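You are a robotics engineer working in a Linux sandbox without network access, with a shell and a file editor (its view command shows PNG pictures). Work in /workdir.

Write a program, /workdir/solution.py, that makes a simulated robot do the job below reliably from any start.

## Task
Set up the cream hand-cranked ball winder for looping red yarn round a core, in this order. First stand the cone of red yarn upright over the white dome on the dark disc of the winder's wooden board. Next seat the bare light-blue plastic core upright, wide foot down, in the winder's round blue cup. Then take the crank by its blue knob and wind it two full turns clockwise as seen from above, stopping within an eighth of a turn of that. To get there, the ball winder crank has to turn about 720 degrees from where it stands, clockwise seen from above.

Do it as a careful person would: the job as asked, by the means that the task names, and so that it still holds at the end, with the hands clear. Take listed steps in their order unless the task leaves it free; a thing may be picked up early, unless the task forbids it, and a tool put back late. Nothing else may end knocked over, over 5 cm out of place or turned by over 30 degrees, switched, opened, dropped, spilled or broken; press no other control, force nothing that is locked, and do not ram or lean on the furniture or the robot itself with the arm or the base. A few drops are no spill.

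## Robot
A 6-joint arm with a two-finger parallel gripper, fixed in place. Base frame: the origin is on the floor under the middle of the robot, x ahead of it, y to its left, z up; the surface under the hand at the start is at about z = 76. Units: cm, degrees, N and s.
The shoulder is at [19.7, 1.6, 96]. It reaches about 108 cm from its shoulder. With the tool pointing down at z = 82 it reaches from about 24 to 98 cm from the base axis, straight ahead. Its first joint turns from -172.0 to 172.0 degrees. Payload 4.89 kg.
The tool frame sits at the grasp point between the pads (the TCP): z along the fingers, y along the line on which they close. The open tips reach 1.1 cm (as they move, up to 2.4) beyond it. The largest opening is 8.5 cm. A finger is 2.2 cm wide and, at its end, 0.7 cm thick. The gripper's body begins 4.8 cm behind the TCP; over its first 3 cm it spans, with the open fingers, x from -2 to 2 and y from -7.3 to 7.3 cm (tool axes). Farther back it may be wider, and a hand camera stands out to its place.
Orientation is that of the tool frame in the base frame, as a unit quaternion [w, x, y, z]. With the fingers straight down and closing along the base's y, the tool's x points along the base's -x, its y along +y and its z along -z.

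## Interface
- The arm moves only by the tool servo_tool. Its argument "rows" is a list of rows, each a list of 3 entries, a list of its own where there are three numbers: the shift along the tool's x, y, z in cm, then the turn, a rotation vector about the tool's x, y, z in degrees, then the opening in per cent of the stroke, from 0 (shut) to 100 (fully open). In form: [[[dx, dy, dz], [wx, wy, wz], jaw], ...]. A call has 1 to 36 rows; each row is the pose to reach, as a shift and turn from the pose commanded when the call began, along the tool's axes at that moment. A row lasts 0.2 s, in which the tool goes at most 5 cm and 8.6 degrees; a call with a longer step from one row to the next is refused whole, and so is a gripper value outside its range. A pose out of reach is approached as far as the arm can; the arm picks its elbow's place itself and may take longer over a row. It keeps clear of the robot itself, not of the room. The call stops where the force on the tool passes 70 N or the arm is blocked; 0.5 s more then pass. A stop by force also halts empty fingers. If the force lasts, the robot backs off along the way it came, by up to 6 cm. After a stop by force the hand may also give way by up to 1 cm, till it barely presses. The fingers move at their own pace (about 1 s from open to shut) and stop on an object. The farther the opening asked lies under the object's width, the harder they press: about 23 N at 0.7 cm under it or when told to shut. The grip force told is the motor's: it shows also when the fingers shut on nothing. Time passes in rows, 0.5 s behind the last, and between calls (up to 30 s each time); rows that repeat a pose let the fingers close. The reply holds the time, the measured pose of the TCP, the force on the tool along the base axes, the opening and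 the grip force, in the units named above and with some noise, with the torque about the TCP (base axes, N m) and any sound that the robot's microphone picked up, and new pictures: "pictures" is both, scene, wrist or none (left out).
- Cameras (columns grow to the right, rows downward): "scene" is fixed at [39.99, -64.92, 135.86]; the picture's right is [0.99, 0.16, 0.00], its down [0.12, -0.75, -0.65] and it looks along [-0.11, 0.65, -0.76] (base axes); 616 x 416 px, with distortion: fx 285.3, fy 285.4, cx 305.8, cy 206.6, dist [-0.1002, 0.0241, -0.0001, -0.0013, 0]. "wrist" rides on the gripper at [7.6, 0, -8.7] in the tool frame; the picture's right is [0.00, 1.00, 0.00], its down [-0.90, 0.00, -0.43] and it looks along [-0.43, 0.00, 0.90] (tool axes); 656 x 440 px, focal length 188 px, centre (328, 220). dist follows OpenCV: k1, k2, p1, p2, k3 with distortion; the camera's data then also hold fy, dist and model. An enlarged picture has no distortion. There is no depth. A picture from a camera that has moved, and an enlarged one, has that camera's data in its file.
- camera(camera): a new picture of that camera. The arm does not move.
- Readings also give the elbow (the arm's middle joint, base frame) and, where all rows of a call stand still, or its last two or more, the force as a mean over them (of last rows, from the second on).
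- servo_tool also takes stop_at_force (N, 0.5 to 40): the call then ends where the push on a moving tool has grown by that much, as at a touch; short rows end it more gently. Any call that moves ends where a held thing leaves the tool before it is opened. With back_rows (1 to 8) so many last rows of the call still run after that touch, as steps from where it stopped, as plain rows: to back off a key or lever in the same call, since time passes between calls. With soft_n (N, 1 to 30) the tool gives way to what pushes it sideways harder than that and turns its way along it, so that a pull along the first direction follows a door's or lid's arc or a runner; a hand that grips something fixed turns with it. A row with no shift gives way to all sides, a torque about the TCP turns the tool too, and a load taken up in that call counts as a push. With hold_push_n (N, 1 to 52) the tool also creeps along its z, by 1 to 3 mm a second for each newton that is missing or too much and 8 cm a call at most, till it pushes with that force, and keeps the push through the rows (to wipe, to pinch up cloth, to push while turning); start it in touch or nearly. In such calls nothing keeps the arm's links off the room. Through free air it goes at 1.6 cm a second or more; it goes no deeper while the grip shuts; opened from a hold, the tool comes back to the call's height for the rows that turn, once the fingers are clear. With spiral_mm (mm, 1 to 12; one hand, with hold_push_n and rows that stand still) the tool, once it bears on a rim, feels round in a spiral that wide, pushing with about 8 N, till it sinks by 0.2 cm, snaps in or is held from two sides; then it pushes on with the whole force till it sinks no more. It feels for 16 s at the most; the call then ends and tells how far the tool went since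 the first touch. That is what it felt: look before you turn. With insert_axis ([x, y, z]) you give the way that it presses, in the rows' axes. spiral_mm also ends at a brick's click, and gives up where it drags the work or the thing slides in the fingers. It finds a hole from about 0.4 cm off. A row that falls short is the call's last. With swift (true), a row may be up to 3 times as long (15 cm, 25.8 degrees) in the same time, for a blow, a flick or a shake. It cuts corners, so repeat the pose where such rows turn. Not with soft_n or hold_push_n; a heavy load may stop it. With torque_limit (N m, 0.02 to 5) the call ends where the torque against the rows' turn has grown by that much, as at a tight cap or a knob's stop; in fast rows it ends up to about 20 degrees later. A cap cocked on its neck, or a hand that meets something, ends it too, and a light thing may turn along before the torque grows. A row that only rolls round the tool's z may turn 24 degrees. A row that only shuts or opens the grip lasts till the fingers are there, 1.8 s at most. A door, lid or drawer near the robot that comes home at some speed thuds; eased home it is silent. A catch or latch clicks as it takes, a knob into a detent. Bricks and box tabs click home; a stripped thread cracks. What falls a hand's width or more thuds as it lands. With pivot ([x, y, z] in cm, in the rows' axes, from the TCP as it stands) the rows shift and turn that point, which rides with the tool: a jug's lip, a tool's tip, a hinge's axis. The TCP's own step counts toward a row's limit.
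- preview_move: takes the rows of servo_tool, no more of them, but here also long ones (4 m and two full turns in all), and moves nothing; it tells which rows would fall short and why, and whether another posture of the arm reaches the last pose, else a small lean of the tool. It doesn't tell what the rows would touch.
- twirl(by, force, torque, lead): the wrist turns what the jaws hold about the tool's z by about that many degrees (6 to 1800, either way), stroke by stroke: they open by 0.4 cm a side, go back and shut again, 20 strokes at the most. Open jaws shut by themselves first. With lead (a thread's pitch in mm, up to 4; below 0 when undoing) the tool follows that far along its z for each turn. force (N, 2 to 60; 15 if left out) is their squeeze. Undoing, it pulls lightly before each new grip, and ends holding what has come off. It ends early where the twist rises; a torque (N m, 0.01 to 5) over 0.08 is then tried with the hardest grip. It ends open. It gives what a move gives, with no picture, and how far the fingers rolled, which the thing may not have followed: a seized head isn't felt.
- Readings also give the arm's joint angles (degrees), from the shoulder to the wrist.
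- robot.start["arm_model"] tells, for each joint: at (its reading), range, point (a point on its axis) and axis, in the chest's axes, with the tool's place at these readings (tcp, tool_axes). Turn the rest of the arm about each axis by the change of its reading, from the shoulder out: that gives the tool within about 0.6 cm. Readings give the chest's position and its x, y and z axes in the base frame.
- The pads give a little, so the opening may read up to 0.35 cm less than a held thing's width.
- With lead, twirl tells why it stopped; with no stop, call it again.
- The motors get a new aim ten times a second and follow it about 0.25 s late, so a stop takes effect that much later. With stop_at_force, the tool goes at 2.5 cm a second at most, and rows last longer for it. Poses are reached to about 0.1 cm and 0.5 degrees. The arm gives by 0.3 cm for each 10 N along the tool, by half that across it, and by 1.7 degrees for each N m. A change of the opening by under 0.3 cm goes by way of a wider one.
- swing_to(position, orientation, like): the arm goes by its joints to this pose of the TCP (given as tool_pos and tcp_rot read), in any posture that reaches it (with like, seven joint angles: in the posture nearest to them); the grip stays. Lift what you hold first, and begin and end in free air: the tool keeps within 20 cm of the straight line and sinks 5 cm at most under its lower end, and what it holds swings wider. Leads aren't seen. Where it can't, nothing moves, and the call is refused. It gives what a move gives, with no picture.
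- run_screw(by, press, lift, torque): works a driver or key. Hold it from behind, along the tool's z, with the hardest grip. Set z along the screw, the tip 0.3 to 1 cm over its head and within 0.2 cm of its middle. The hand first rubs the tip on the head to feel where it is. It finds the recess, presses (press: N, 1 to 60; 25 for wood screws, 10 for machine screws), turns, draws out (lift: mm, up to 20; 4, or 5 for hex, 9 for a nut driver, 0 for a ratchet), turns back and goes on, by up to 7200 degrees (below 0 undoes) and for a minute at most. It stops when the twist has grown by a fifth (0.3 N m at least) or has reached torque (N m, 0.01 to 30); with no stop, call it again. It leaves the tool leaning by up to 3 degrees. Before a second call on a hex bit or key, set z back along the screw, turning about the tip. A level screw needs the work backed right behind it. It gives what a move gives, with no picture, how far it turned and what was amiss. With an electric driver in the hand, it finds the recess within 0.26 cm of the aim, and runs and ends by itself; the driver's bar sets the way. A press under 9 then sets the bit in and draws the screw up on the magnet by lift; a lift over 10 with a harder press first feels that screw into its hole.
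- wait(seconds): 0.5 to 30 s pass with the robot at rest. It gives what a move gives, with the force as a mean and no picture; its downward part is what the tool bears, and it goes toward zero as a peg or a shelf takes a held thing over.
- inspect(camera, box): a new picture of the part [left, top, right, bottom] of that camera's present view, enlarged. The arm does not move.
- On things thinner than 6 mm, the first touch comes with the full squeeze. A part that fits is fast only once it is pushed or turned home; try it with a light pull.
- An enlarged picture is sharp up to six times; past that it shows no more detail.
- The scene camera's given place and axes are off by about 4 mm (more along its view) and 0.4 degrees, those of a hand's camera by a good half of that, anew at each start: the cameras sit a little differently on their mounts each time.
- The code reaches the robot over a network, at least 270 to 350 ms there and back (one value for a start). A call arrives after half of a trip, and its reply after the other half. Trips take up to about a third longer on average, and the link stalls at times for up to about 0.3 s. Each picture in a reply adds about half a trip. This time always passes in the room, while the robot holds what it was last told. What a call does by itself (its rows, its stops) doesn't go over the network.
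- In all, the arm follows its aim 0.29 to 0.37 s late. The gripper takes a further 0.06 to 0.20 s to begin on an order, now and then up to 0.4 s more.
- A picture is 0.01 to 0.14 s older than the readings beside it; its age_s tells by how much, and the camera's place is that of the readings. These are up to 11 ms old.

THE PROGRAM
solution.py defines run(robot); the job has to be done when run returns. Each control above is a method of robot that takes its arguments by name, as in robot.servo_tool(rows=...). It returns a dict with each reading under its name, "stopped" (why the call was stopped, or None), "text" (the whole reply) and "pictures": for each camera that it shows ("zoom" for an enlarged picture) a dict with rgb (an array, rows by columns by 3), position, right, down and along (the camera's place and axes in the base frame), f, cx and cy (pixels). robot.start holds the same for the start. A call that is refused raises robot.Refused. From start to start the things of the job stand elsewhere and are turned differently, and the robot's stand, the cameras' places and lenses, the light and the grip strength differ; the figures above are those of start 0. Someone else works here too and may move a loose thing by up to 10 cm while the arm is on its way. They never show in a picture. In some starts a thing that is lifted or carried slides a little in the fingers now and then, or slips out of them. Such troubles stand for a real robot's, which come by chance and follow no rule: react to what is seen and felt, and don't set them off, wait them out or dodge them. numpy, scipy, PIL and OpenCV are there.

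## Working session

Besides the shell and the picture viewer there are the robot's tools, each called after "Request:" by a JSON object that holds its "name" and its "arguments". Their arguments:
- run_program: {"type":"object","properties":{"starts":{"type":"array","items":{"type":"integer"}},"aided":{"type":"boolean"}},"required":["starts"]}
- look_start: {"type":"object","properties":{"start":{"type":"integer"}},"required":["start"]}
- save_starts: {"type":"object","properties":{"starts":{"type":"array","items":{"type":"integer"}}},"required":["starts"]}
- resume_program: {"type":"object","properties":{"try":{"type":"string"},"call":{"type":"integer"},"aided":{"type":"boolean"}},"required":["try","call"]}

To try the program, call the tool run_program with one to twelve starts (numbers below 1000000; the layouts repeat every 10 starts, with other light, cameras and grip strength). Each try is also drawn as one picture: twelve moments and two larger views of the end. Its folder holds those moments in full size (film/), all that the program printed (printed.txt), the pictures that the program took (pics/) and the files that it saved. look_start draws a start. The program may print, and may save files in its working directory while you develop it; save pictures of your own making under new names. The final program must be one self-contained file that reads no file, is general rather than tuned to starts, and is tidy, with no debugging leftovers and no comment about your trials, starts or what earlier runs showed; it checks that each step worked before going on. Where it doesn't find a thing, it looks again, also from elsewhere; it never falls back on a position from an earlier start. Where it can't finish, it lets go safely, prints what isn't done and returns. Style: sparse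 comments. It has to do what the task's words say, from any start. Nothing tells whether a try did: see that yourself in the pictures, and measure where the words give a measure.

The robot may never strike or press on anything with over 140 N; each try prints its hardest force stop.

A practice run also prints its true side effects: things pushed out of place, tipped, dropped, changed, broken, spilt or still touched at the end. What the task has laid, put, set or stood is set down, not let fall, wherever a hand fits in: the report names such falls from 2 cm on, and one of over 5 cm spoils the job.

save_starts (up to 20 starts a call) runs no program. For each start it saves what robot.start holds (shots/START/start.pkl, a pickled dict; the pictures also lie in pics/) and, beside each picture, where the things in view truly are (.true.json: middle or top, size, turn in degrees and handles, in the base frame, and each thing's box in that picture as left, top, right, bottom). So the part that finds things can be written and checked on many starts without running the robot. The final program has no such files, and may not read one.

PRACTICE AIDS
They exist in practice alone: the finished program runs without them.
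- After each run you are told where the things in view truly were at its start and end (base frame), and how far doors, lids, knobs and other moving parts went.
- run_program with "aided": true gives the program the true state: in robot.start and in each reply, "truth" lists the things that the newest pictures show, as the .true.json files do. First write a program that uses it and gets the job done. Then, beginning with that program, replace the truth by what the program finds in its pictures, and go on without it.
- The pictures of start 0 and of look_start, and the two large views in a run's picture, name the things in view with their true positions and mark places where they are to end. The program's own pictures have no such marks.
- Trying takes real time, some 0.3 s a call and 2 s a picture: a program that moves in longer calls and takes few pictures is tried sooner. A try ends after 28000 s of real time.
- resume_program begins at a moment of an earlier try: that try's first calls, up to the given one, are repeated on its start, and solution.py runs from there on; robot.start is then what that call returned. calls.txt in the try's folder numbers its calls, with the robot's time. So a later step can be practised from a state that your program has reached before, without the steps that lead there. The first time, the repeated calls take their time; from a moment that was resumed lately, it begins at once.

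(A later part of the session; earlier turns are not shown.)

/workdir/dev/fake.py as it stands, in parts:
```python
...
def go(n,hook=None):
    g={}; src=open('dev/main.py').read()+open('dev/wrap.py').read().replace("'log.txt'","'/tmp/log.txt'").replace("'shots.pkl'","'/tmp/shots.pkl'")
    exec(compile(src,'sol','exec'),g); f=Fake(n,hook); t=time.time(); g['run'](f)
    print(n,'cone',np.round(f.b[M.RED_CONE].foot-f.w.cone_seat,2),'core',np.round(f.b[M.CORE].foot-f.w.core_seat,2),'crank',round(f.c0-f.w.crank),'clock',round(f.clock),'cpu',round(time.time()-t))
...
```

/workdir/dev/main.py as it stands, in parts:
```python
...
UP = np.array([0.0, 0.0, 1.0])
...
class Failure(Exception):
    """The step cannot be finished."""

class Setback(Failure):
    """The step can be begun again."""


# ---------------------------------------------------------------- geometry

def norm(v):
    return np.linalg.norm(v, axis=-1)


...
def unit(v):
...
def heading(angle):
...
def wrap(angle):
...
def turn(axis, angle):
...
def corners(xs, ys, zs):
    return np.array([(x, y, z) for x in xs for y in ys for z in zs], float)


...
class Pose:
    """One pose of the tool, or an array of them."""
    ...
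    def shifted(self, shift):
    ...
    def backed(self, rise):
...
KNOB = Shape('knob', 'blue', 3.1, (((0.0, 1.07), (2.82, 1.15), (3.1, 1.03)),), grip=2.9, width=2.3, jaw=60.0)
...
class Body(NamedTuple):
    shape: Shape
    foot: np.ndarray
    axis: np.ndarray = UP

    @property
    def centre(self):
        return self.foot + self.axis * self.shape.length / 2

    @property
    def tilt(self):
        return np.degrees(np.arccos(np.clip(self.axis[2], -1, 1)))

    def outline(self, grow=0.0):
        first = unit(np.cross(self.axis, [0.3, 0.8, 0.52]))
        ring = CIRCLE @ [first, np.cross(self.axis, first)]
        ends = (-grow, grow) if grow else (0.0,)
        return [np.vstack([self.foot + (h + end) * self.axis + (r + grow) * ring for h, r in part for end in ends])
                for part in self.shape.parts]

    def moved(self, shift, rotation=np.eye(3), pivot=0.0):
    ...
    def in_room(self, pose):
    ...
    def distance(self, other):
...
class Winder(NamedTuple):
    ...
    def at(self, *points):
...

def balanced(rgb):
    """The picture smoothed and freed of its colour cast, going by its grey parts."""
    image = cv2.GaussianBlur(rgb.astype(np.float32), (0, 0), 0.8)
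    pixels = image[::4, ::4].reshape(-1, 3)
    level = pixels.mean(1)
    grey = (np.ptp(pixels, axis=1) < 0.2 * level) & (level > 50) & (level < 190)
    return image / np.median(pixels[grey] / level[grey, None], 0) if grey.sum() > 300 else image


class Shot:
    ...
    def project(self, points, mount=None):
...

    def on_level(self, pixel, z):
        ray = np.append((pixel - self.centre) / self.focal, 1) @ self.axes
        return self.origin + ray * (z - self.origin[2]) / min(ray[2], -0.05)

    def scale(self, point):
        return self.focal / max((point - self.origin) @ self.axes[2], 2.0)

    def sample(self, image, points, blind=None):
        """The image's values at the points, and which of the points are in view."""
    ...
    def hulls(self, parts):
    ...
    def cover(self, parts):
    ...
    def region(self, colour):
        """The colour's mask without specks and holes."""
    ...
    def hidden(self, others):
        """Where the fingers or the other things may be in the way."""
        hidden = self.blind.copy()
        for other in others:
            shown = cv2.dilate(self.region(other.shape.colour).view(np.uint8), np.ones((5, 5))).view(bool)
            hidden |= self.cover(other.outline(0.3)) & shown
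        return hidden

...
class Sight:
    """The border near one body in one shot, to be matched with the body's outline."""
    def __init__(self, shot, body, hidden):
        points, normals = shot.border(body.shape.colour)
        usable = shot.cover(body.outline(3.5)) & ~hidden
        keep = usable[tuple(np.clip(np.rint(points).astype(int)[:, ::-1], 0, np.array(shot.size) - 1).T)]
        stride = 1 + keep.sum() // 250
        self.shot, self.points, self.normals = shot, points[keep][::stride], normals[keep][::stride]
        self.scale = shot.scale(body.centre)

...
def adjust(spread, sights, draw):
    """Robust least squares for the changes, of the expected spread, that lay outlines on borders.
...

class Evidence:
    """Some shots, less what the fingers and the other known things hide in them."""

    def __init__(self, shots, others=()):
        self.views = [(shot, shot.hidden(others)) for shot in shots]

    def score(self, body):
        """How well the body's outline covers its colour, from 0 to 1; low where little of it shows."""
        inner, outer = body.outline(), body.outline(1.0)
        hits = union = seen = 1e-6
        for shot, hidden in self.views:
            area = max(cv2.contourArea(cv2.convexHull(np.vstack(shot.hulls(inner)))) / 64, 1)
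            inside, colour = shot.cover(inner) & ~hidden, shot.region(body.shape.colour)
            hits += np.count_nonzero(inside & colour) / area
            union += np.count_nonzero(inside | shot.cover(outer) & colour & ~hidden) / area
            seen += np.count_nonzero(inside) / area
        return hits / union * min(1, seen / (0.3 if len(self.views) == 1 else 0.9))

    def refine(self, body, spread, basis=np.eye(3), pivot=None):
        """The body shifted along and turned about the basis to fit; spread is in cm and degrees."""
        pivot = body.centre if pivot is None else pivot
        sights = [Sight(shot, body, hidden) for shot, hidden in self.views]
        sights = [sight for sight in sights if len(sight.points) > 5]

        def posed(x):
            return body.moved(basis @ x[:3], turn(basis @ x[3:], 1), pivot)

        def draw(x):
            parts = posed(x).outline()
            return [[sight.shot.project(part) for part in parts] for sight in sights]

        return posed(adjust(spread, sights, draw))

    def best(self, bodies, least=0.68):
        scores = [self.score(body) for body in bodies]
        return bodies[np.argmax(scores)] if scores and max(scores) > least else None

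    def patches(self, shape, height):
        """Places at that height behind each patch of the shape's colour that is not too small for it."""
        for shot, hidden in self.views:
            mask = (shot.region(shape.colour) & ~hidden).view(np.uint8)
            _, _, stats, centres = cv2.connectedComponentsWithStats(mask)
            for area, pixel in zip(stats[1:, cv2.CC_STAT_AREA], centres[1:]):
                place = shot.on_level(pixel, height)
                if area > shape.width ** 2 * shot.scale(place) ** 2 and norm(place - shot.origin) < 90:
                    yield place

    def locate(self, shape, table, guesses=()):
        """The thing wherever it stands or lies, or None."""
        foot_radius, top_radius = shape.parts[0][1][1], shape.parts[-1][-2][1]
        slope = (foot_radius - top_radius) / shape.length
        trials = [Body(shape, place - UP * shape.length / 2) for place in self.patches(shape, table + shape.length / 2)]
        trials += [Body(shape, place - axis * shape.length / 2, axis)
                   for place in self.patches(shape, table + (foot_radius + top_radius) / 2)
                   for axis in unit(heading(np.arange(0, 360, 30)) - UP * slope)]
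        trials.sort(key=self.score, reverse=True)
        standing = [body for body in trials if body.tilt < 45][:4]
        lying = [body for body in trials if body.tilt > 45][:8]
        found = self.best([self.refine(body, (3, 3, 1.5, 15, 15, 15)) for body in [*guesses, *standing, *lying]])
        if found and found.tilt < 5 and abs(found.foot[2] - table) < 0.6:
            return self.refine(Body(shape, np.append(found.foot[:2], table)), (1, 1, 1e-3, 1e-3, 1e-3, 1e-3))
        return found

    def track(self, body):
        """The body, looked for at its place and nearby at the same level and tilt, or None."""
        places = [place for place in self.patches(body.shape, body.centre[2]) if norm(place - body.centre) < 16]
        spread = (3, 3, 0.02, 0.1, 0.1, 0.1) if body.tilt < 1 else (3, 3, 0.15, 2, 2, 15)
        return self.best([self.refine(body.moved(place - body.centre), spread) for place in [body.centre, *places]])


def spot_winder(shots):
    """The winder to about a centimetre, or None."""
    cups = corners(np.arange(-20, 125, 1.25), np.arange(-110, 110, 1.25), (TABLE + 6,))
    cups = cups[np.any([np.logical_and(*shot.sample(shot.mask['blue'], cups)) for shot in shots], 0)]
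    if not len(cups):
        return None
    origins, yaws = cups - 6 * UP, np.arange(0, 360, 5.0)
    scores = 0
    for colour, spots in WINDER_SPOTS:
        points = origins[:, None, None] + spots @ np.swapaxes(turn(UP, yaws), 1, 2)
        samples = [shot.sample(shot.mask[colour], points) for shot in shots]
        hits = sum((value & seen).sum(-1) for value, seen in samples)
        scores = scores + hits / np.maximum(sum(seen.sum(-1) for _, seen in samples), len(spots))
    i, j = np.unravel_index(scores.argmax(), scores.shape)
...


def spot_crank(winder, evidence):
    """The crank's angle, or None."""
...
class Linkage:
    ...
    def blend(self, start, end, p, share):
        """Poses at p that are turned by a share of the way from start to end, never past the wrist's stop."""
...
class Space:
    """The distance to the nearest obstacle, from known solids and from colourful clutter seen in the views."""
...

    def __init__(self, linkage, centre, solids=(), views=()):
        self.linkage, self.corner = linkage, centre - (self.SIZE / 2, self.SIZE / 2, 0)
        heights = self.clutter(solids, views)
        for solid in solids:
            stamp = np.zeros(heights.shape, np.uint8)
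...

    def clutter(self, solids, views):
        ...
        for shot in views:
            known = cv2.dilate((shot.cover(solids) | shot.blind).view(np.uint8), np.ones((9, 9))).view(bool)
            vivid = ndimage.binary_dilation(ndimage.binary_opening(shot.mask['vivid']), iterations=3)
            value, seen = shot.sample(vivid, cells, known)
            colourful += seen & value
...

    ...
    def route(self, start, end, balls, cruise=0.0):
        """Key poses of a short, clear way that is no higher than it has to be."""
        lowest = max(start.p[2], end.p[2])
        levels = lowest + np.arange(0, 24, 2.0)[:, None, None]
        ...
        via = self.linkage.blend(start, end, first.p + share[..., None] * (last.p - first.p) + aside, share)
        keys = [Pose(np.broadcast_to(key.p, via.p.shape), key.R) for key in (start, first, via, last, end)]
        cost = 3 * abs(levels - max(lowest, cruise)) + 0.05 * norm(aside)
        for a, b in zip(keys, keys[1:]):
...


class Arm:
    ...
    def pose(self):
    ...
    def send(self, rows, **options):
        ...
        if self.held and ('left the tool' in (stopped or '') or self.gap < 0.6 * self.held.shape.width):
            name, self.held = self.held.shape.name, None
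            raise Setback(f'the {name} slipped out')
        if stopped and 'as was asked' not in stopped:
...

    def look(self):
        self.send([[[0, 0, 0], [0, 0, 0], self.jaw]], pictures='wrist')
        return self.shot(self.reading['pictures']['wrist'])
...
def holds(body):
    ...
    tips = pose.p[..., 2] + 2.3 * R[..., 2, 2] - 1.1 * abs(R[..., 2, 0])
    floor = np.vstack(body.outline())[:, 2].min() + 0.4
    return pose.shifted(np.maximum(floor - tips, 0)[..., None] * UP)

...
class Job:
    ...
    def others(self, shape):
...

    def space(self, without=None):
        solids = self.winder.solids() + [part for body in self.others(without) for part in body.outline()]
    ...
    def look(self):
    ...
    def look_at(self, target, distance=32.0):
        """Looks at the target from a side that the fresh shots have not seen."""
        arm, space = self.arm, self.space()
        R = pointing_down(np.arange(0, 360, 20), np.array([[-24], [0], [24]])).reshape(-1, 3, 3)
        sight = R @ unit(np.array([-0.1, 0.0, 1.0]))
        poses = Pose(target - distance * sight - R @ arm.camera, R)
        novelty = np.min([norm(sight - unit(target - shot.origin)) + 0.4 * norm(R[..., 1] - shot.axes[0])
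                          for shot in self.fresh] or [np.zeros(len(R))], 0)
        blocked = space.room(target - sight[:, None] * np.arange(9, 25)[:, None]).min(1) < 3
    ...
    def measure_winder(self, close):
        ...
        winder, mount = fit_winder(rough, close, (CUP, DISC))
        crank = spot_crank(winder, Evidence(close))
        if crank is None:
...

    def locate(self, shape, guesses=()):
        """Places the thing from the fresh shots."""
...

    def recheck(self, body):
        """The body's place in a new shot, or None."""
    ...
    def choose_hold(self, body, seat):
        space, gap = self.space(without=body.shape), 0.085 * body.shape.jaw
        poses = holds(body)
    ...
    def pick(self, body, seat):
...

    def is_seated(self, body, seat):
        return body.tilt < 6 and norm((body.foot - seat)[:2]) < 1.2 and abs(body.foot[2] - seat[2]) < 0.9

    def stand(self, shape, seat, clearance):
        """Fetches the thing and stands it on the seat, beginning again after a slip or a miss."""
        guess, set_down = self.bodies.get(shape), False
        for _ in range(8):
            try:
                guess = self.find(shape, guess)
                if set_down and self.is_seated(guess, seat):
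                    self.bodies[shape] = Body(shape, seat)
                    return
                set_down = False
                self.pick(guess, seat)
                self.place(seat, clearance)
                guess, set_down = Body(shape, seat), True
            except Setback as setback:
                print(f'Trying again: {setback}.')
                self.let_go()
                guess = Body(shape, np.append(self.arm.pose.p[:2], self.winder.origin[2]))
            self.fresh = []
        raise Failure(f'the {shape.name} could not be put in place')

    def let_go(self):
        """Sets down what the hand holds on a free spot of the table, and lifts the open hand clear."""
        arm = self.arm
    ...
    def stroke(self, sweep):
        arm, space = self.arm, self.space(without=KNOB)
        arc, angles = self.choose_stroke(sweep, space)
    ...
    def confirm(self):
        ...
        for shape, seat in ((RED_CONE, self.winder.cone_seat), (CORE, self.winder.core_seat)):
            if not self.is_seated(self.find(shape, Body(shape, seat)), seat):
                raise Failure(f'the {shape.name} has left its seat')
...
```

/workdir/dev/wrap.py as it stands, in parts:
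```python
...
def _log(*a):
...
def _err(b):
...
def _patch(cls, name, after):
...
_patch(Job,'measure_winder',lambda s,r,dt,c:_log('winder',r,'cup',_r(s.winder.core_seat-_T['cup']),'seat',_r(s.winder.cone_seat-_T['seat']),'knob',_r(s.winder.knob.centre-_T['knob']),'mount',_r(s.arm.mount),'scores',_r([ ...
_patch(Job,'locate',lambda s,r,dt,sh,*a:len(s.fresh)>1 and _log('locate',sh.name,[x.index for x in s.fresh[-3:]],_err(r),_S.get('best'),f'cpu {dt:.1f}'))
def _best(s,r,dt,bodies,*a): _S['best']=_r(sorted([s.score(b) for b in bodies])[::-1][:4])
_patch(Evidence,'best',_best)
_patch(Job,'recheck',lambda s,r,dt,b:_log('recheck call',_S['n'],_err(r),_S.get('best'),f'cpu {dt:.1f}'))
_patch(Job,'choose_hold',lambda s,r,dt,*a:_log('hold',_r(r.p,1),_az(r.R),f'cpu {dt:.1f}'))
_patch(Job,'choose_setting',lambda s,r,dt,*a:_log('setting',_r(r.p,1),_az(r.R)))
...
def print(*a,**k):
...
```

```bash
cd /workdir; python - <<'E'
s=open('dev/main.py').read()
def sub(a,b,new):
    global s
    i=s.index(a); j=s.index(b,i); s=s[:i]+new+s[j:]
def rep(a,b):
    global s
    assert s.count(a)==1,(a,s.count(a)); s=s.replace(a,b)

sub("class Evidence:","def spot_winder",'''class Evidence:
    """Some shots, less what the fingers and the other known things hide in them."""

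    def __init__(self, shots, others=(), enough=0.3):
        self.views = [(shot, shot.hidden(others)) for shot in shots]
        self.enough = enough

    def score(self, body):
        """How well the body's outline covers its colour, from 0 to 1; less where not enough of it shows."""
        inner, outer = body.outline(), body.outline(1.0)
        hits = union = seen = 1e-6
        for shot, hidden in self.views:
            area = max(cv2.contourArea(cv2.convexHull(np.vstack(shot.hulls(inner)))) / 64, 1)
            inside, colour = shot.cover(inner) & ~hidden, shot.region(body.shape.colour)
            hits += np.count_nonzero(inside & colour) / area
            union += np.count_nonzero(inside | shot.cover(outer) & colour & ~hidden) / area
            seen += np.count_nonzero(inside) / area
        return hits / union * min(1, seen / self.enough)

    def refine(self, body, spread, basis=np.eye(3), pivot=None):
        """The body shifted along and turned about the basis to fit; spread is in cm and degrees."""
        pivot = body.centre if pivot is None else pivot
        sights = [Sight(shot, body, hidden) for shot, hidden in self.views]
        sights = [sight for sight in sights if len(sight.points) > 5]

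        def posed(x):
            return body.moved(basis @ x[:3], turn(basis @ x[3:], 1), pivot)

        def draw(x):
            parts = posed(x).outline()
            return [[sight.shot.project(part) for part in parts] for sight in sights]

        return posed(adjust(spread, sights, draw))

    def best(self, bodies, least=0.72):
        scores = [self.score(body) + 0.03 * (body.tilt < 5) for body in bodies]
        return bodies[np.argmax(scores)] if scores and max(scores) > least else None

    def votes(self, colour, points):
        """Counts, over the views and the last axis of the points, of those that show the colour and those in view."""
        hits = seen = 0
        for shot, hidden in self.views:
            value, visible = shot.sample(shot.region(colour), points(shot) if callable(points) else points, hidden)
            hits, seen = hits + (value & visible).sum(-1), seen + visible.sum(-1)
        return hits, seen

    def candidates(self, models, shifts, count):
        """The likeliest of the models at any of the shifts, no two alike."""
        shape, rated = models[0].shape, []
        hits, seen = self.votes(shape.colour, (models[0].centre + shifts)[:, None])
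        shifts = shifts[(hits > 0) & (hits >= seen - 1)]
        for model in models:
            inner = np.vstack([part[::8] for part in model.outline()]) * 0.8 + model.centre * 0.2
            waist = (model.centre + shifts)[:, None]
            hits, seen = self.votes(shape.colour, inner + shifts[:, None])
            spill, around = self.votes(shape.colour, lambda shot: waist + [[-1], [1]] * (shape.width / 2 + 1.5)
                                       * unit(np.cross(model.axis, waist - shot.origin)))
            rating = hits / (seen + 0.3 * len(inner)) - 0.5 * spill / np.maximum(around, 1)
            rated += [(rating[k], model.moved(shifts[k])) for k in np.flatnonzero(rating > 0.3)]
        chosen = []
        for _, body in sorted(rated, key=lambda pair: -pair[0]):
            if len(chosen) < count and all(body.distance(other) > 0.35 * shape.length for other in chosen):
                chosen.append(body)
        return chosen

    def locate(self, shape, centre):
        """The thing wherever it stands or lies round the centre, which is on the table; or None."""
        grid = np.arange(-66, 66, 1.2)
        shifts = corners(grid, grid, (0, 2.2, 4.5))
        shifts = centre + shifts[(shifts[:, 2] == 0) | (norm(shifts) < 24)]
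        wide, narrow = shape.parts[0][1], shape.parts[-1][-2]
        slope = (wide[1] - narrow[1]) / (narrow[0] - wide[0])
        lying = [Body(shape, -axis * shape.length / 2, axis)
                 for axis in unit(heading(np.arange(0, 360, 20)) - UP * slope)]
        lying = [body.moved(-body.bottom * UP) for body in lying]
        trials = self.candidates([Body(shape, np.zeros(3))], shifts, 5) + self.candidates(lying, shifts, 8)
        trials = [self.refine(body, (2, 2, 1, 10, 10, 10)) for body in trials]
        found = self.best([body for body in trials if -1 < body.bottom - centre[2] < 9])
        if found and found.tilt < 5 and abs(found.foot[2] - centre[2]) < 0.6:
            return self.refine(Body(shape, np.append(found.foot[:2], centre[2])), (1, 1, 1e-3, 1e-3, 1e-3, 1e-3))
        return found

    def track(self, body):
        """The body, looked for at its place and nearby at the same level and tilt; or None."""
        grid = np.arange(-15, 15, 1.0)
        spread = (2, 2, 1e-3, 1e-3, 1e-3, 1e-3) if body.tilt < 0.5 else (2, 2, 0.1, 1, 1, 10)
        trials = [body] + self.candidates([body], corners(grid, grid, (0,)), 3)
        return self.best([self.refine(trial, spread) for trial in trials])


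''')
rep('''    def outline(self, grow=0.0):''','''    @property
    def bottom(self):
        return np.vstack(self.outline())[:, 2].min() - self.shape.parts[0][0][0] * self.axis[2]

    def outline(self, grow=0.0):''')
sub("    def on_level(","    def scale(","")
rep("    return np.array([(x, y, z) for x in xs for y in ys for z in zs], float)","    return np.stack(np.meshgrid(xs, ys, zs), -1).reshape(-1, 3).astype(float)")
rep('''    floor = np.vstack(body.outline())[:, 2].min() + 0.4
    return pose.shifted(np.maximum(floor - tips, 0)[..., None] * UP)''','''    return pose.shifted(np.maximum(body.bottom + 0.4 - tips, 0)[..., None] * UP)''')

rep('''    def __init__(self, linkage, centre, solids=(), views=()):''','''    def __init__(self, linkage, centre, solids, ignored, views):''')
rep("heights = self.clutter(solids, views)","heights = self.clutter(solids + ignored, views)")
sub("        lowest = max(start.p[2], end.p[2])","        keys = [Pose(np.broadcast_to",'''        levels = min(start.p[2], end.p[2]) + np.arange(0, 30, 2.0)[:, None, None]
        share = np.linspace(0.1, 0.9, 5)[:, None]
        first, last = (pose.backed(np.maximum(levels - pose.p[2], 0)) for pose in (start, end))
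        aside = np.arange(-20, 21, 4.0)[:, None] * unit(np.cross(UP, end.p - start.p))
        via = self.linkage.blend(start, end, first.p + share[..., None] * (last.p - first.p) + aside, share)
''')
rep("cost = 3 * abs(levels - max(lowest, cruise)) + 0.05 * norm(aside)","cost = 3 * abs(levels - max(levels.min(), cruise)) + 0.05 * norm(aside)")
rep('''class Setback(Failure):
    """The step can be begun again."""
''','''class Setback(Failure):
    """The step can be begun again."""


class Slip(Setback):
    def __init__(self, body):
        super().__init__(f'the {body.shape.name} slipped out')
        self.body = body
''')
rep('''            name, self.held = self.held.shape.name, None
            raise Setback(f'the {name} slipped out')''','''            body, self.held = self.held.in_room(self.pose), None
            raise Slip(body)''')
sub("    def space(self, without=None):","    def look(self):\n        shot = self.arm.look()",'''    def space(self, target=None):
        """The room to move in; the target is not counted as an obstacle."""
        solids = self.winder.solids() + [part for body in self.others(target and target.shape) for part in body.outline()]
        ignored = target.outline(0.5) if target else []
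        return Space(self.arm.linkage, self.winder.origin, solids, ignored, self.views[-5:])

''')
rep("self.space(without=body.shape)","self.space(body)")
rep("self.space(without=KNOB)","self.space(self.winder.knob)")
rep("np.array([[-24], [0], [24]])","np.array([[-30], [-15], [10]])")
rep("sight = R @ unit(np.array([-0.1, 0.0, 1.0]))","sight = R @ unit(np.array([-0.15, 0.0, 1.0]))")
rep("for shot in self.fresh] or [np.zeros(len(R))], 0)","for shot in self.fresh] or [norm(sight + UP)], 0)")
sub("    def locate(self, shape, guesses=()):","    def recheck(",'''    def locate(self, shape):
        """Places the thing from the fresh shots, if they show it."""
        self.bodies.pop(shape, None)
        if len(self.fresh) > 1:
            body = Evidence(self.fresh[-3:], self.others(shape), enough=1.1).locate(shape, self.winder.origin)
            if body:
                self.bodies[shape] = body
        return self.bodies.get(shape)

    def find(self, shape, place=None):
        """Looks for the thing at the place, then all round the winder. An unusual pose must be seen twice."""
        targets = [] if place is None else [place] * 3
        targets += [self.winder.at(radius * heading(angle) + (6, 0, 4))
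                    for radius in (22, 36) for angle in (0, 50, -50, -100, 100)]
        before = None
        for _ in range(20):
            body = self.locate(shape)
            if body and (body.tilt < 0.5 or before and body.distance(before) < 1.5):
                return body
            if not body and not targets:
                break
            before = body
            self.look_at(body.centre if body else targets.pop(0))
        raise Failure(f'the {shape.name} was not found')

    def is_seated(self, shape, seat):
        """Whether the thing stands on the seat, as seen from two or three sides."""
        ideal = Body(shape, seat)
        for _ in range(3):
            self.look_at(ideal.centre)
            if len(self.fresh) > 1:
                evidence = Evidence(self.fresh[-3:], self.others(shape), enough=0.6)
                body = evidence.best([evidence.refine(ideal, (0.7, 0.7, 0.7, 5, 5, 5))])
                if body and body.tilt < 6 and body.distance(ideal) < 1.1:
                    self.bodies[shape] = ideal
                    return True
        return False

''')
sub("    def is_seated(self, body, seat):","    def let_go(",'''    def stand(self, shape, seat, clearance):
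        """Fetches the thing and stands it on the seat, beginning again after a slip or a miss."""
        place = None
        for _ in range(7):
            try:
                if shape in self.bodies:
                    place = self.bodies[shape].centre
                self.pick(self.find(shape, place), seat)
                self.place(seat, clearance)
                self.fresh = []
                if self.is_seated(shape, seat):
                    return
                print(f'Trying again: the {shape.name} is not standing in its seat.')
            except Setback as setback:
                print(f'Trying again: {setback}.')
                if isinstance(setback, Slip):
                    place = np.append(setback.body.centre[:2], self.winder.origin[2] + 4)
                self.let_go()
                self.fresh = []
        raise Failure(f'the {shape.name} could not be put in place')

''')
rep('''            if not self.is_seated(self.find(shape, Body(shape, seat)), seat):''','''            if not self.is_seated(shape, seat):''')
rep("crank = spot_crank(winder, Evidence(close))","crank = spot_crank(winder, Evidence(close, enough=1.0))")
open('dev/main.py','w').write(s)
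w=open('dev/wrap.py').read()
w=w.replace("_patch(Job,'choose_hold'","_patch(Job,'is_seated',lambda s,r,dt,*a:_log('is_seated',r,_S.get('best'),_err(_S.get('body'))))\n_patch(Job,'choose_hold'")
w=w.replace("def _best(s,r,dt,bodies,*a): _S['best']=","def _best(s,r,dt,bodies,*a): _S['body']=r; _S['best']=")
open('dev/wrap.py','w').write(w)
E
python dev/fake.py 7 2>&1 | tail -8; grep -v route /tmp/log.txt | cut -c1-200 | head -42;  python dev/fake.py 0 1 2 3 4 5 6 8 9 2>&1 | tail -30
```

```text
  File "sol", line 1086, in run
  File "sol", line 1127, in g
  File "sol", line 821, in locate
  File "sol", line 432, in locate
  File "sol", line 412, in candidates
  File "sol", line 399, in votes
  File "sol", line 412, in <lambda>
TypeError: can't multiply sequence by non-int of type 'float'
look_at [65.0, -17.0, 81.0] from [56.0, -14.0, 102.0] az=160 lean=30 shot 1 call 2 cpu 0.2
look_at [65.0, -17.0, 81.0] from [74.0, -17.0, 102.0] az=-0 lean=30 shot 3 call 5 cpu 0.3
look_at [65.0, -17.0, 81.0] from [63.0, -25.0, 102.0] az=-100 lean=30 shot 5 call 9 cpu 0.4
winder True cup [-0.01, 0.0, 0.06] seat [0.0, 0.02, 0.06] knob [0.01, -0.04, 0.06] mount [0.02, -0.04, -0.05, -0.04, -0.02, -0.04] scores [0.99, 0.99] cpu 2.5
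Traceback (most recent call last):
  File "sol", line 1166, in run
  File "sol", line 1086, in run
  File "sol", line 1127, in g
  File "sol", line 821, in locate
  File "sol", line 432, in locate
  File "sol", line 412, in candidates
  File "sol", line 399, in votes
  File "sol", line 412, in <lambda>
TypeError: can't multiply sequence by non-int of type 'float'

Traceback (most recent call last):
  File "/workdir/dev/fake.py", line 74, in <module>
    for n in sys.argv[1:]: go(int(n))
                           ~~^^^^^^^^
  File "/workdir/dev/fake.py", line 71, in go
    exec(compile(src,'sol','exec'),g); f=Fake(n,hook); t=time.time(); g['run'](f)
                                                                      ~~~~~~~~^^^
  File "sol", line 1166, in run
  File "sol", line 1086, in run
  File "sol", line 1127, in g
  File "sol", line 821, in locate
  File "sol", line 432, in locate
  File "sol", line 412, in candidates
  File "sol", line 399, in votes
  File "sol", line 412, in <lambda>
TypeError: can't multiply sequence by non-int of type 'float'
```

```bash
cd /workdir; python - <<'E'
s=open('dev/main.py').read()
a='''            spill, around = self.votes(shape.colour, lambda shot: waist + [[-1], [1]] * (shape.width / 2 + 1.5)
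                                       * unit(np.cross(model.axis, waist - shot.origin)))
'''
b='''            spill, around = self.votes(
                shape.colour, lambda shot: waist + beside * unit(np.cross(model.axis, waist - shot.origin)))
'''
assert a in s; s=s.replace(a,b)
s=s.replace("        shifts = shifts[(hits > 0) & (hits >= seen - 1)]\n","        shifts = shifts[(hits > 0) & (hits >= seen - 1)]\n        beside = np.array([[-1], [1]]) * (shape.width / 2 + 1.5)\n")
open('dev/main.py','w').write(s)
E
python dev/fake.py 7 2>&1 | tail -8; grep -v route /tmp/log.txt | cut -c1-200 | head -42;  python dev/fake.py 0 1 2 3 4 5 6 8 9 2>&1 | tail -30
```

```text
Done: the crank has turned 720 degrees.
7 cone [ 0.12  0.   -0.13] core [-0.02 -0.01 -0.05] crank 720 clock 181 cpu 23
look_at [65.0, -17.0, 81.0] from [56.0, -14.0, 102.0] az=160 lean=30 shot 1 call 2 cpu 0.3
look_at [65.0, -17.0, 81.0] from [74.0, -17.0, 102.0] az=-0 lean=30 shot 3 call 5 cpu 0.3
look_at [65.0, -17.0, 81.0] from [63.0, -25.0, 102.0] az=-100 lean=30 shot 5 call 9 cpu 0.4
winder True cup [-0.01, 0.0, 0.06] seat [0.0, 0.02, 0.06] knob [0.01, -0.04, 0.06] mount [0.02, -0.04, -0.05, -0.04, -0.02, -0.04] scores [0.99, 0.99] cpu 2.7
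locate blue cone [1, 3, 5] blue cone c=[58.7, -40.2, 84.8] tilt=0.0 ERR=[0.01, 0.07, 0.06] truetilt=0 [0.99, 0.98, 0.73, 0.62] cpu 1.0
locate red cone [1, 3, 5] None [0.57, 0.57, 0.49, 0.45] cpu 0.8
locate core [1, 3, 5] core c=[93.2, -30.5, 80.8] tilt=0.0 ERR=[-0.09, 0.02, 0.06] truetilt=0 [0.96, 0.96, 0.73, 0.72] cpu 0.9
locate red cone [1, 3, 5] None [0.57, 0.57, 0.49, 0.45] cpu 0.6
look_at [79.0, -38.0, 80.0] from [79.0, -35.0, 103.0] az=100 lean=15 shot 7 call 12 cpu 0.5
locate red cone [3, 5, 7] None [0.63, 0.63, 0.61, 0.46] cpu 1.0
look_at [86.0, -21.0, 80.0] from [81.0, -13.0, 101.0] az=120 lean=30 shot 8 call 14 cpu 0.4
locate red cone [5, 7, 8] None [0.3, 0.27, 0.15, 0.14] cpu 0.5
look_at [62.0, -45.0, 80.0] from [65.0, -46.0, 103.0] az=-20 lean=15 shot 9 call 16 cpu 0.5
locate red cone [7, 8, 9] red cone c=[39.4, -33.0, 84.8] tilt=0.0 ERR=[0.18, -0.03, 0.06] truetilt=0 [0.92, 0.91, 0.91, 0.83] cpu 0.7
hold [39.4, -33.0, 90.1] az=-30 lean=0 cpu 0.2
recheck call 18 red cone c=[39.2, -33.0, 84.8] tilt=0.0 ERR=[0.01, 0.0, 0.06] truetilt=0 [0.99, 0.99, 0.99] cpu 0.3
recheck call 21 red cone c=[39.2, -33.0, 84.8] tilt=0.0 ERR=[0.03, -0.0, 0.06] truetilt=0 [0.99, 0.99, 0.79, 0.77] cpu 0.3
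picked call 22 gap 6.5 0 held [0.02, 0.0, 14.0] [-0.0, -0.0, -1.0]
load call 25 [-0.15, -0.0, 14.75] [0.032, -0.0, -0.999] red cone c=[39.3, -33.1, 86.5] tilt=1.8 ERR=[0.13, -0.06, -0.7] truetilt=0 [0.95] gap 6.5
setting [69.3, -25.7, 92.6] az=-0 lean=2
load call 28 [-0.15, -0.0, 14.77] [0.032, -0.001, -0.999] red cone c=[61.1, -28.8, 91.9] tilt=0.0 ERR=[0.16, 0.01, -0.71] truetilt=2 [0.95] gap 6.5
setting [69.3, -25.7, 92.6] az=-0 lean=2
   call 32 t 47.6 the force on the tool changed by as much as was asked [] [69.25228274184329, -25.712622265369422, 91.72239982513645] [0, 0, 0] gap 6.5
release call 32 foot [69.58, -25.7, 76.96] F [0, 0, 0] t 47.6
look_at [70.0, -26.0, 87.0] from [74.0, -18.0, 108.0] az=60 lean=30 shot 16 call 36 cpu 0.4
look_at [70.0, -26.0, 87.0] from [65.0, -34.0, 108.0] az=-120 lean=30 shot 17 call 38 cpu 0.5
is_seated True [0.99] red cone c=[69.4, -25.7, 86.5] tilt=1.8 ERR=[0.01, 0.02, 0.09] truetilt=2
locate core [16, 17] core c=[93.3, -30.5, 80.8] tilt=0.0 ERR=[-0.04, -0.0, 0.06] truetilt=0 [0.98, 0.61, 0.44] cpu 0.6
hold [93.3, -30.5, 83.4] az=-45 lean=8 cpu 0.2
recheck call 41 core c=[93.3, -30.5, 80.8] tilt=0.0 ERR=[-0.0, 0.03, 0.06] truetilt=0 [0.99, 0.99] cpu 0.3
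recheck call 44 core c=[93.3, -30.5, 80.8] tilt=0.0 ERR=[0.03, -0.01, 0.06] truetilt=0 [0.98, 0.98, 0.61, 0.47] cpu 0.4
picked call 45 gap 3.4 0 held [-0.97, -0.0, 7.24] [0.139, 0.0, -0.99]
load call 48 [-1.0, 0.0, 7.23] [0.145, -0.0, -0.989] core c=[93.2, -30.4, 83.3] tilt=0.4 ERR=[0.03, -0.01, 0.06] truetilt=0 [0.99] gap 3.4
setting [59.5, -18.4, 88.8] az=-60 lean=8
load call 52 [-1.0, 0.0, 7.25] [0.142, -0.0, -0.99] core c=[67.9, -15.4, 90.2] tilt=0.2 ERR=[0.02, -0.0, 0.04] truetilt=0 [0.99] gap 3.4
setting [59.5, -18.5, 88.8] az=-60 lean=8
   call 56 t 80.4 the force on the tool changed by as much as was asked [] [59.47157502233048, -18.46379396134986, 88.71095640095824] [0, 0, 0] gap 3.4
release call 56 foot [59.49, -18.5, 81.39] F [0, 0, 0] t 80.4
look_at [59.0, -18.0, 86.0] from [61.0, -27.0, 108.0] az=-80 lean=30 shot 24 call 60 cpu 0.4
look_at [59.0, -18.0, 86.0] from [58.0, -10.0, 108.0] az=100 lean=30 shot 25 call 62 cpu 0.4
is_seated True [0.88] core c=[59.5, -18.4, 86.3] tilt=0.4 ERR=[0.01, 0.05, 0.18] truetilt=0
crank call 64 44.5 expected 44.3 now 0.0 cpu 0.2
Done: the crank has turned 720 degrees.
0 cone [ 0.07  0.15 -0.16] core [-0.01  0.   -0.08] crank 720 clock 167 cpu 20
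Done: the crank has turned 720 degrees.
1 cone [ 0.04  0.14 -0.12] core [-0.02 -0.02 -0.05] crank 720 clock 172 cpu 18
Done: the crank has turned 720 degrees.
2 cone [ 0.11  0.08 -0.11] core [-0.03 -0.01 -0.07] crank 720 clock 172 cpu 19
Done: the crank has turned 720 degrees.
3 cone [ 0.01  0.04 -0.24] core [-0.02 -0.01 -0.06] crank 720 clock 160 cpu 19
Done: the crank has turned 720 degrees.
4 cone [ 0.12  0.03 -0.27] core [-0.01 -0.01 -0.05] crank 720 clock 163 cpu 19
Done: the crank has turned 720 degrees.
5 cone [-0.01  0.13 -0.24] core [-0.01 -0.   -0.06] crank 720 clock 164 cpu 16
Done: the crank has turned 720 degrees.
6 cone [ 0.01  0.15 -0.15] core [-0.01 -0.01 -0.05] crank 720 clock 166 cpu 16
Done: the crank has turned 720 degrees.
8 cone [ 0.01  0.04 -0.25] core [-0.01 -0.01 -0.03] crank 720 clock 165 cpu 17
Done: the crank has turned 720 degrees.
9 cone [ 0.    0.15 -0.13] core [-0.   -0.   -0.04] crank 720 clock 169 cpu 17
```

```bash
cd /workdir; cat > dev/ed.py <<'E'
class Ed:
    def __init__(s,path='dev/main.py'): s.path=path; s.s=open(path).read()
    def sub(s,a,b,new):
        assert s.s.count(a)==1,(a,s.s.count(a)); i=s.s.index(a); j=s.s.index(b,i); s.s=s.s[:i]+new+s.s[j:]
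    def rep(s,a,b):
        assert s.s.count(a)==1,(a,s.s.count(a)); s.s=s.s.replace(a,b)
    def save(s): open(s.path,'w').write(s.s)
E
python - <<'E'
import sys; sys.path.insert(0,'dev')
from ed import Ed
e=Ed()
e.rep("usable = shot.cover(body.outline(3.5)) & ~hidden","usable = shot.cover(body.outline(3.5)) & ~grown(hidden, 2)")
e.rep('''def balanced(rgb):''','''def grown(mask, pixels):
    return cv2.dilate(mask.view(np.uint8), np.ones((2 * pixels + 1,) * 2)).view(bool)


def balanced(rgb):''')
e.rep('''            shown = cv2.dilate(self.region(other.shape.colour).view(np.uint8), np.ones((5, 5))).view(bool)
            hidden |= self.cover(other.outline(0.3)) & shown''','''            hidden |= self.cover(other.outline(0.3)) & grown(self.region(other.shape.colour), 2)''')
e.rep('''            known = cv2.dilate((shot.cover(solids) | shot.blind).view(np.uint8), np.ones((9, 9))).view(bool)
            vivid = ndimage.binary_dilation(ndimage.binary_opening(shot.mask['vivid']), iterations=3)
            value, seen = shot.sample(vivid, cells, known)''','''            vivid = grown(ndimage.binary_opening(shot.mask['vivid']), 2)
            value, seen = shot.sample(vivid, cells, grown(shot.cover(solids) | shot.blind, 4))''')
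e.sub("    def locate(self, shape):","    def is_seated(",'''    def locate(self, shape):
        """Places the thing from the fresh shots; also tells whether they show it well enough to be sure."""
        self.bodies.pop(shape, None)
        shots, others = self.fresh[-4:], self.others(shape)
        body = Evidence(shots, others).locate(shape, self.winder.origin) if shots else None
        if body:
            self.bodies[shape] = body
        return body, bool(body and Evidence(shots, others, enough=1.5).best([body]))

    def find(self, shape, place=None):
        """Looks for the thing at the place, then all round the winder. An unusual pose must be seen twice."""
        targets = [] if place is None else [place] * 3
        targets += [self.winder.at(radius * heading(angle) + (6, 0, 4))
                    for radius in (22, 36) for angle in (0, -100, 50, -50, 100)]
        before, tries = None, 0
        while targets:
            body, sure = self.locate(shape)
            if sure and (body.tilt < 0.5 or before and body.distance(before) < 1.5):
                return body
            before, tries = body, (tries + 1) % 4 if body else 0
            self.look_at(body.centre if tries else targets.pop(0))
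        raise Failure(f'the {shape.name} was not found')

''')
e.save()
e=Ed('dev/wrap.py')
e.rep("len(s.fresh)>1 and _log('locate',sh.name,[x.index for x in s.fresh[-3:]],_err(r),_S.get('best')","s.fresh and _log('locate',sh.name,[x.index for x in s.fresh[-4:]],_err(r[0]),r[1],_S.get('best'),_S.get('best2')")
e.rep("_S['body']=r; ","_S['body']=r; _S['best2']=_S.get('best'); ")
e.save()
E
python dev/fake.py 7 2>&1 | tail -8; grep -E "locate|load" /tmp/log.txt | cut -c1-200 | head -42; cat dev/main.py dev/wrap.py > solution.py
```

```text
Done: the crank has turned 720 degrees.
7 cone [ 0.01  0.02 -0.25] core [-0.02 -0.01 -0.06] crank 720 clock 170 cpu 18
locate blue cone [1, 3, 5] blue cone c=[58.7, -40.2, 84.8] tilt=0.0 ERR=[0.01, 0.07, 0.06] truetilt=0 True [0.99] [0.99, 0.98, 0.76, 0.62] cpu 0.8
locate red cone [1, 3, 5] red cone c=[39.3, -32.9, 84.8] tilt=0.0 ERR=[0.08, 0.07, 0.06] truetilt=0 False [0.42] [0.99, 0.97, 0.84, 0.81] cpu 0.7
locate core [1, 3, 5] core c=[93.2, -30.5, 80.8] tilt=0.0 ERR=[-0.09, 0.02, 0.06] truetilt=0 True [0.98] [0.96, 0.96, 0.73, 0.72] cpu 0.8
locate red cone [1, 3, 5] red cone c=[39.3, -32.9, 84.8] tilt=0.0 ERR=[0.08, 0.07, 0.06] truetilt=0 False [0.42] [0.99, 0.97, 0.84, 0.81] cpu 0.6
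locate red cone [1, 3, 5, 7] red cone c=[39.3, -32.9, 84.8] tilt=0.0 ERR=[0.07, 0.06, 0.06] truetilt=0 True [0.97] [0.98, 0.98, 0.59, 0.5] cpu 0.7
load call 21 [0.02, 0.01, 14.04] [0.002, -0.0, -1.0] red cone c=[39.2, -33.0, 87.2] tilt=0.1 ERR=[-0.01, 0.02, 0.01] truetilt=0 [1.0] gap 6.5
load call 24 [0.01, 0.01, 14.05] [0.001, -0.001, -1.0] red cone c=[61.1, -28.8, 91.9] tilt=0.1 ERR=[-0.02, 0.0, 0.0] truetilt=0 [1.0] gap 6.5
locate core [14, 15] core c=[93.3, -30.5, 80.8] tilt=0.0 ERR=[-0.05, -0.0, 0.06] truetilt=0 True [0.99] [0.98, 0.62, 0.58, 0.43] cpu 0.6
load call 44 [-1.0, -0.0, 7.23] [0.145, -0.0, -0.989] core c=[93.2, -30.4, 83.3] tilt=0.3 ERR=[0.03, -0.0, 0.06] truetilt=0 [0.99] gap 3.4
load call 48 [-1.0, -0.0, 7.24] [0.144, -0.0, -0.99] core c=[67.9, -15.4, 90.2] tilt=0.0 ERR=[0.03, -0.01, 0.05] truetilt=0 [0.99] gap 3.4
```

Request:
{"name": "run_program", "arguments": {"starts": [7], "aided": true}}

```text
start 7: the program ran to its end; ended at 311 s after 104 calls; force stops 0; side effects: none; picture: runs/008_start7/film.png
truly, at the start (base frame, cm): small yarn cone middle [39.2, -33.0, 84.7], turned -58.0 degrees; ball winder cone seat top [69.6, -25.8, 77.8], turned 135.0 degrees; ball winder core middle [93.3, -30.5, 80.7], turned 93.0 degrees; ball winder chuck top [59.5, -18.5, 81.4], turned 135.0 degrees; ball winder crank middle [65.1, -2.8, 82.3], turned to 0.0 degrees (shut 0.0, open 360.0); ball winder guide arm middle [49.5, -12.7, 86.8], turned to 0.0 degrees (shut 0.0, open 75.0); ball winder chuck middle [59.5, -18.5, 81.1], turned to 0.0 degrees (shut 0.0, open 360.0); small yarn cone middle [58.7, -40.3, 84.7], turned 135.0 degrees
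truly, at the end (base frame, cm): small yarn cone middle [69.7, -25.6, 86.5], turned -28.0 degrees; ball winder core middle [59.5, -18.7, 86.1], turned 73.0 degrees; ball winder chuck top [59.5, -18.5, 81.4], turned 135.0 degrees; ball winder crank middle [65.0, -2.8, 82.3], turned to 718.6 degrees (shut 0.0, open 360.0); ball winder guide arm middle [49.5, -12.7, 86.8], turned to 0.0 degrees (shut 0.0, open 75.0); ball winder chuck middle [59.5, -18.5, 81.1], turned to 2874.4 degrees (shut 0.0, open 360.0); small yarn cone middle [58.7, -40.3, 84.7], turned 135.0 degrees; spool winder guide arm middle [58.0, -55.9, 89.0], turned to 0.0 degrees (shut 0.0, open 75.0)
truly, parts that move: ball winder crank turns from 0 (shut) to 360 (open) degrees: 0 at the start, -0.7 to 718.6 on the way, 718.6 at the end; ball winder guide arm turns from 0 (shut) to 75 (open) degrees: 0 at the start, 0 to 0 on the way, 0 at the end; ball winder chuck turns from 0 (shut) to 360 (open) degrees: 0 at the start, -3 to 2874.5 on the way, 2874.4 at the end; spool winder guide arm turns from 0 (shut) to 75 (open) degrees: 0 at the start, 0 to 0 on the way, 0 at the end; spool winder run key slides from 0 (shut) to 2 (open) mm: -0 at the start, -0 to -0 on the way, -0 at the end; counter zero key slides from 0 (shut) to 2 (open) mm: -0 at the start, -0 to -0 on the way, -0 at the end; spool winder chuck turns from 0 (shut) to 360 (open) degrees: -0 at the start, -0 to -0 on the way, -0 at the end
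Done: the crank has turned 718 degrees.
```

```bash
cd /workdir; grep -v route runs/008_start7/log.txt | cut -c1-210
```

```text
look_at [63.0, -16.0, 81.0] from [55.0, -13.0, 102.0] az=160 lean=30 shot 1 call 2 cpu 0.2
look_at [63.0, -16.0, 81.0] from [72.0, -16.0, 102.0] az=0 lean=30 shot 3 call 5 cpu 0.3
look_at [63.0, -16.0, 81.0] from [62.0, -25.0, 102.0] az=-100 lean=30 shot 5 call 9 cpu 0.3
winder True cup [0.02, 0.02, 0.05] seat [0.03, 0.15, 0.05] knob [-0.09, 0.12, -0.05] mount [0.09, 0.06, -0.02, 0.33, 0.02, -0.04] scores [0.95, 0.9] cpu 2.6
locate blue cone [1, 3, 5] blue cone c=[58.8, -40.2, 84.8] tilt=0.0 ERR=[0.08, 0.11, 0.05] truetilt=0 True [0.93] [0.94, 0.77, 0.63, 0.48] cpu 0.8
locate red cone [1, 3, 5] red cone c=[39.4, -33.0, 84.8] tilt=0.0 ERR=[0.16, -0.03, 0.05] truetilt=0 False [0.44] [0.95, 0.94, 0.94, 0.73] cpu 0.7
locate core [1, 3, 5] core c=[93.4, -30.3, 80.8] tilt=0.0 ERR=[0.12, 0.24, 0.1] truetilt=0 True [0.94] [0.94, 0.94, 0.75, 0.72] cpu 0.8
locate red cone [1, 3, 5] red cone c=[39.4, -33.0, 84.8] tilt=0.0 ERR=[0.16, -0.03, 0.05] truetilt=0 False [0.44] [0.95, 0.94, 0.94, 0.73] cpu 0.6
look_at [39.0, -33.0, 85.0] from [36.0, -39.0, 107.0] az=60 lean=10 shot 7 call 12 cpu 0.3
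locate red cone [1, 3, 5, 7] red cone c=[39.3, -33.0, 84.8] tilt=0.0 ERR=[0.14, -0.02, 0.05] truetilt=0 True [0.9] [0.9, 0.9, 0.63, 0.59] cpu 0.8
hold [39.3, -33.0, 90.1] az=75 lean=0 cpu 0.2
recheck call 14 red cone c=[39.1, -33.0, 84.8] tilt=0.0 ERR=[-0.08, -0.04, 0.05] truetilt=0 [0.95, 0.95, 0.94] cpu 0.2
recheck call 17 red cone c=[39.1, -33.0, 84.8] tilt=0.0 ERR=[-0.1, 0.04, 0.05] truetilt=0 [0.97, 0.97, 0.75, 0.74] cpu 0.2
picked call 18 gap 6.43 37.8 held [0.08, 0.01, 14.04] [0.003, -0.0, -1.0]
load call 21 [0.05, -0.13, 13.85] [0.01, 0.001, -1.0] red cone c=[39.1, -32.9, 87.4] tilt=0.5 ERR=[-0.13, 0.13, 0.22] truetilt=0 [0.99] gap 6.43
setting [69.8, -25.8, 91.7] az=105 lean=1
load call 24 [0.01, -0.03, 13.83] [0.016, -0.004, -1.0] red cone c=[61.1, -28.8, 92.0] tilt=0.4 ERR=[-0.1, 0.06, 0.28] truetilt=1 [0.99] gap 6.43
setting [69.8, -25.9, 91.7] az=105 lean=1
   call 28 t 77.7 stopped in row 14: the force on the tool changed by as much as was asked; the commanded pose now lies on the row's line, as far along as the tool got [] [69.72, -25.75, 91.93] [-0.2, 1.0, 0.9]
release call 28 foot [69.62, -25.6, 78.1] F [-0.2, 1.0, 0.9] t 77.7
look_at [70.0, -26.0, 87.0] from [65.0, -18.0, 108.0] az=120 lean=30 shot 14 call 32 cpu 0.3
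look_at [70.0, -26.0, 87.0] from [71.0, -35.0, 108.0] az=-80 lean=30 shot 15 call 34 cpu 0.4
is_seated True [0.93] red cone c=[69.6, -25.5, 86.7] tilt=0.2 ERR=[-0.07, 0.08, 0.21] truetilt=0
locate core [14, 15] core c=[93.3, -30.3, 80.8] tilt=0.0 ERR=[0.05, 0.19, 0.1] truetilt=0 True [0.93] [0.94, 0.79, 0.79, 0.77] cpu 0.6
hold [93.3, -30.3, 83.4] az=-45 lean=8 cpu 0.3
recheck call 37 core c=[93.3, -30.4, 80.8] tilt=0.0 ERR=[0.0, 0.1, 0.1] truetilt=0 [0.96, 0.96] cpu 0.2
recheck call 41 core c=[93.3, -30.3, 80.8] tilt=0.0 ERR=[0.0, 0.16, 0.1] truetilt=0 [0.91, 0.91, 0.59, 0.49] cpu 0.3
picked call 42 gap 3.5 39.0 held [-1.07, -0.02, 7.19] [0.135, 0.002, -0.991]
load call 45 [-0.98, -0.12, 7.25] [0.119, 0.003, -0.993] core c=[93.1, -30.2, 83.2] tilt=0.9 ERR=[-0.08, 0.17, 0.01] truetilt=0 [0.94] gap 3.5
setting [59.5, -18.6, 88.8] az=-60 lean=7
load call 49 [-1.02, -0.09, 7.23] [0.125, -0.0, -0.992] core c=[67.9, -15.4, 90.4] tilt=0.8 ERR=[0.02, 0.22, -0.01] truetilt=1 [0.98] gap 3.5
setting [59.5, -18.6, 88.7] az=-60 lean=7
   call 54 t 141.5 stopped in row 10: the force on the tool changed by as much as was asked; the commanded pose now lies on the row's line, as far along as the tool got [] [59.53, -18.69, 88.75] [-0.1, 0.0, 0.4
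release call 54 foot [59.53, -18.54, 81.45] F [-0.1, 0.0, 0.4] t 141.5
look_at [60.0, -18.0, 86.0] from [61.0, -27.0, 107.0] az=-80 lean=30 shot 22 call 58 cpu 0.3
look_at [60.0, -18.0, 86.0] from [58.0, -10.0, 107.0] az=100 lean=30 shot 23 call 60 cpu 0.4
is_seated True [0.72] core c=[59.5, -18.7, 86.4] tilt=1.7 ERR=[-0.03, 0.01, 0.25] truetilt=0
crank call 62 44.9 expected 45.4 now 0.0 cpu 0.2
stroke [45.0, -185.0] az=-135 lean=0 roll [-59.0, 165.0]
crank call 71 174.0 expected -185.0 now 229.6 cpu 0.1
stroke [-186.0, -360.0] az=174 lean=0 roll [-14.0, 163.0]
crank call 80 0.4 expected -360.5 now 405.3 cpu 0.2
stroke [-360.0, -547.0] az=-180 lean=0 roll [-18.0, 166.0]
crank call 88 172.1 expected -546.6 now 591.5 cpu 0.1
stroke [-548.0, -675.0] az=172 lean=0 roll [-12.0, 120.0]
crank call 98 46.9 expected -674.6 now 718.6 cpu 0.2
look_at [70.0, -26.0, 87.0] from [74.0, -18.0, 108.0] az=60 lean=30 shot 29 call 100 cpu 0.4
look_at [70.0, -26.0, 87.0] from [65.0, -34.0, 108.0] az=-120 lean=30 shot 30 call 102 cpu 0.4
is_seated True [0.94] red cone c=[69.7, -25.3, 86.6] tilt=2.0 ERR=[0.02, 0.28, 0.09] truetilt=0
look_at [60.0, -18.0, 86.0] from [51.0, -16.0, 108.0] az=160 lean=30 shot 31 call 104 cpu 0.6
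is_seated True [0.89] core c=[59.4, -18.8, 86.4] tilt=0.6 ERR=[-0.06, -0.05, 0.3] truetilt=0
PRINT Done: the crank has turned 718 degrees.
```

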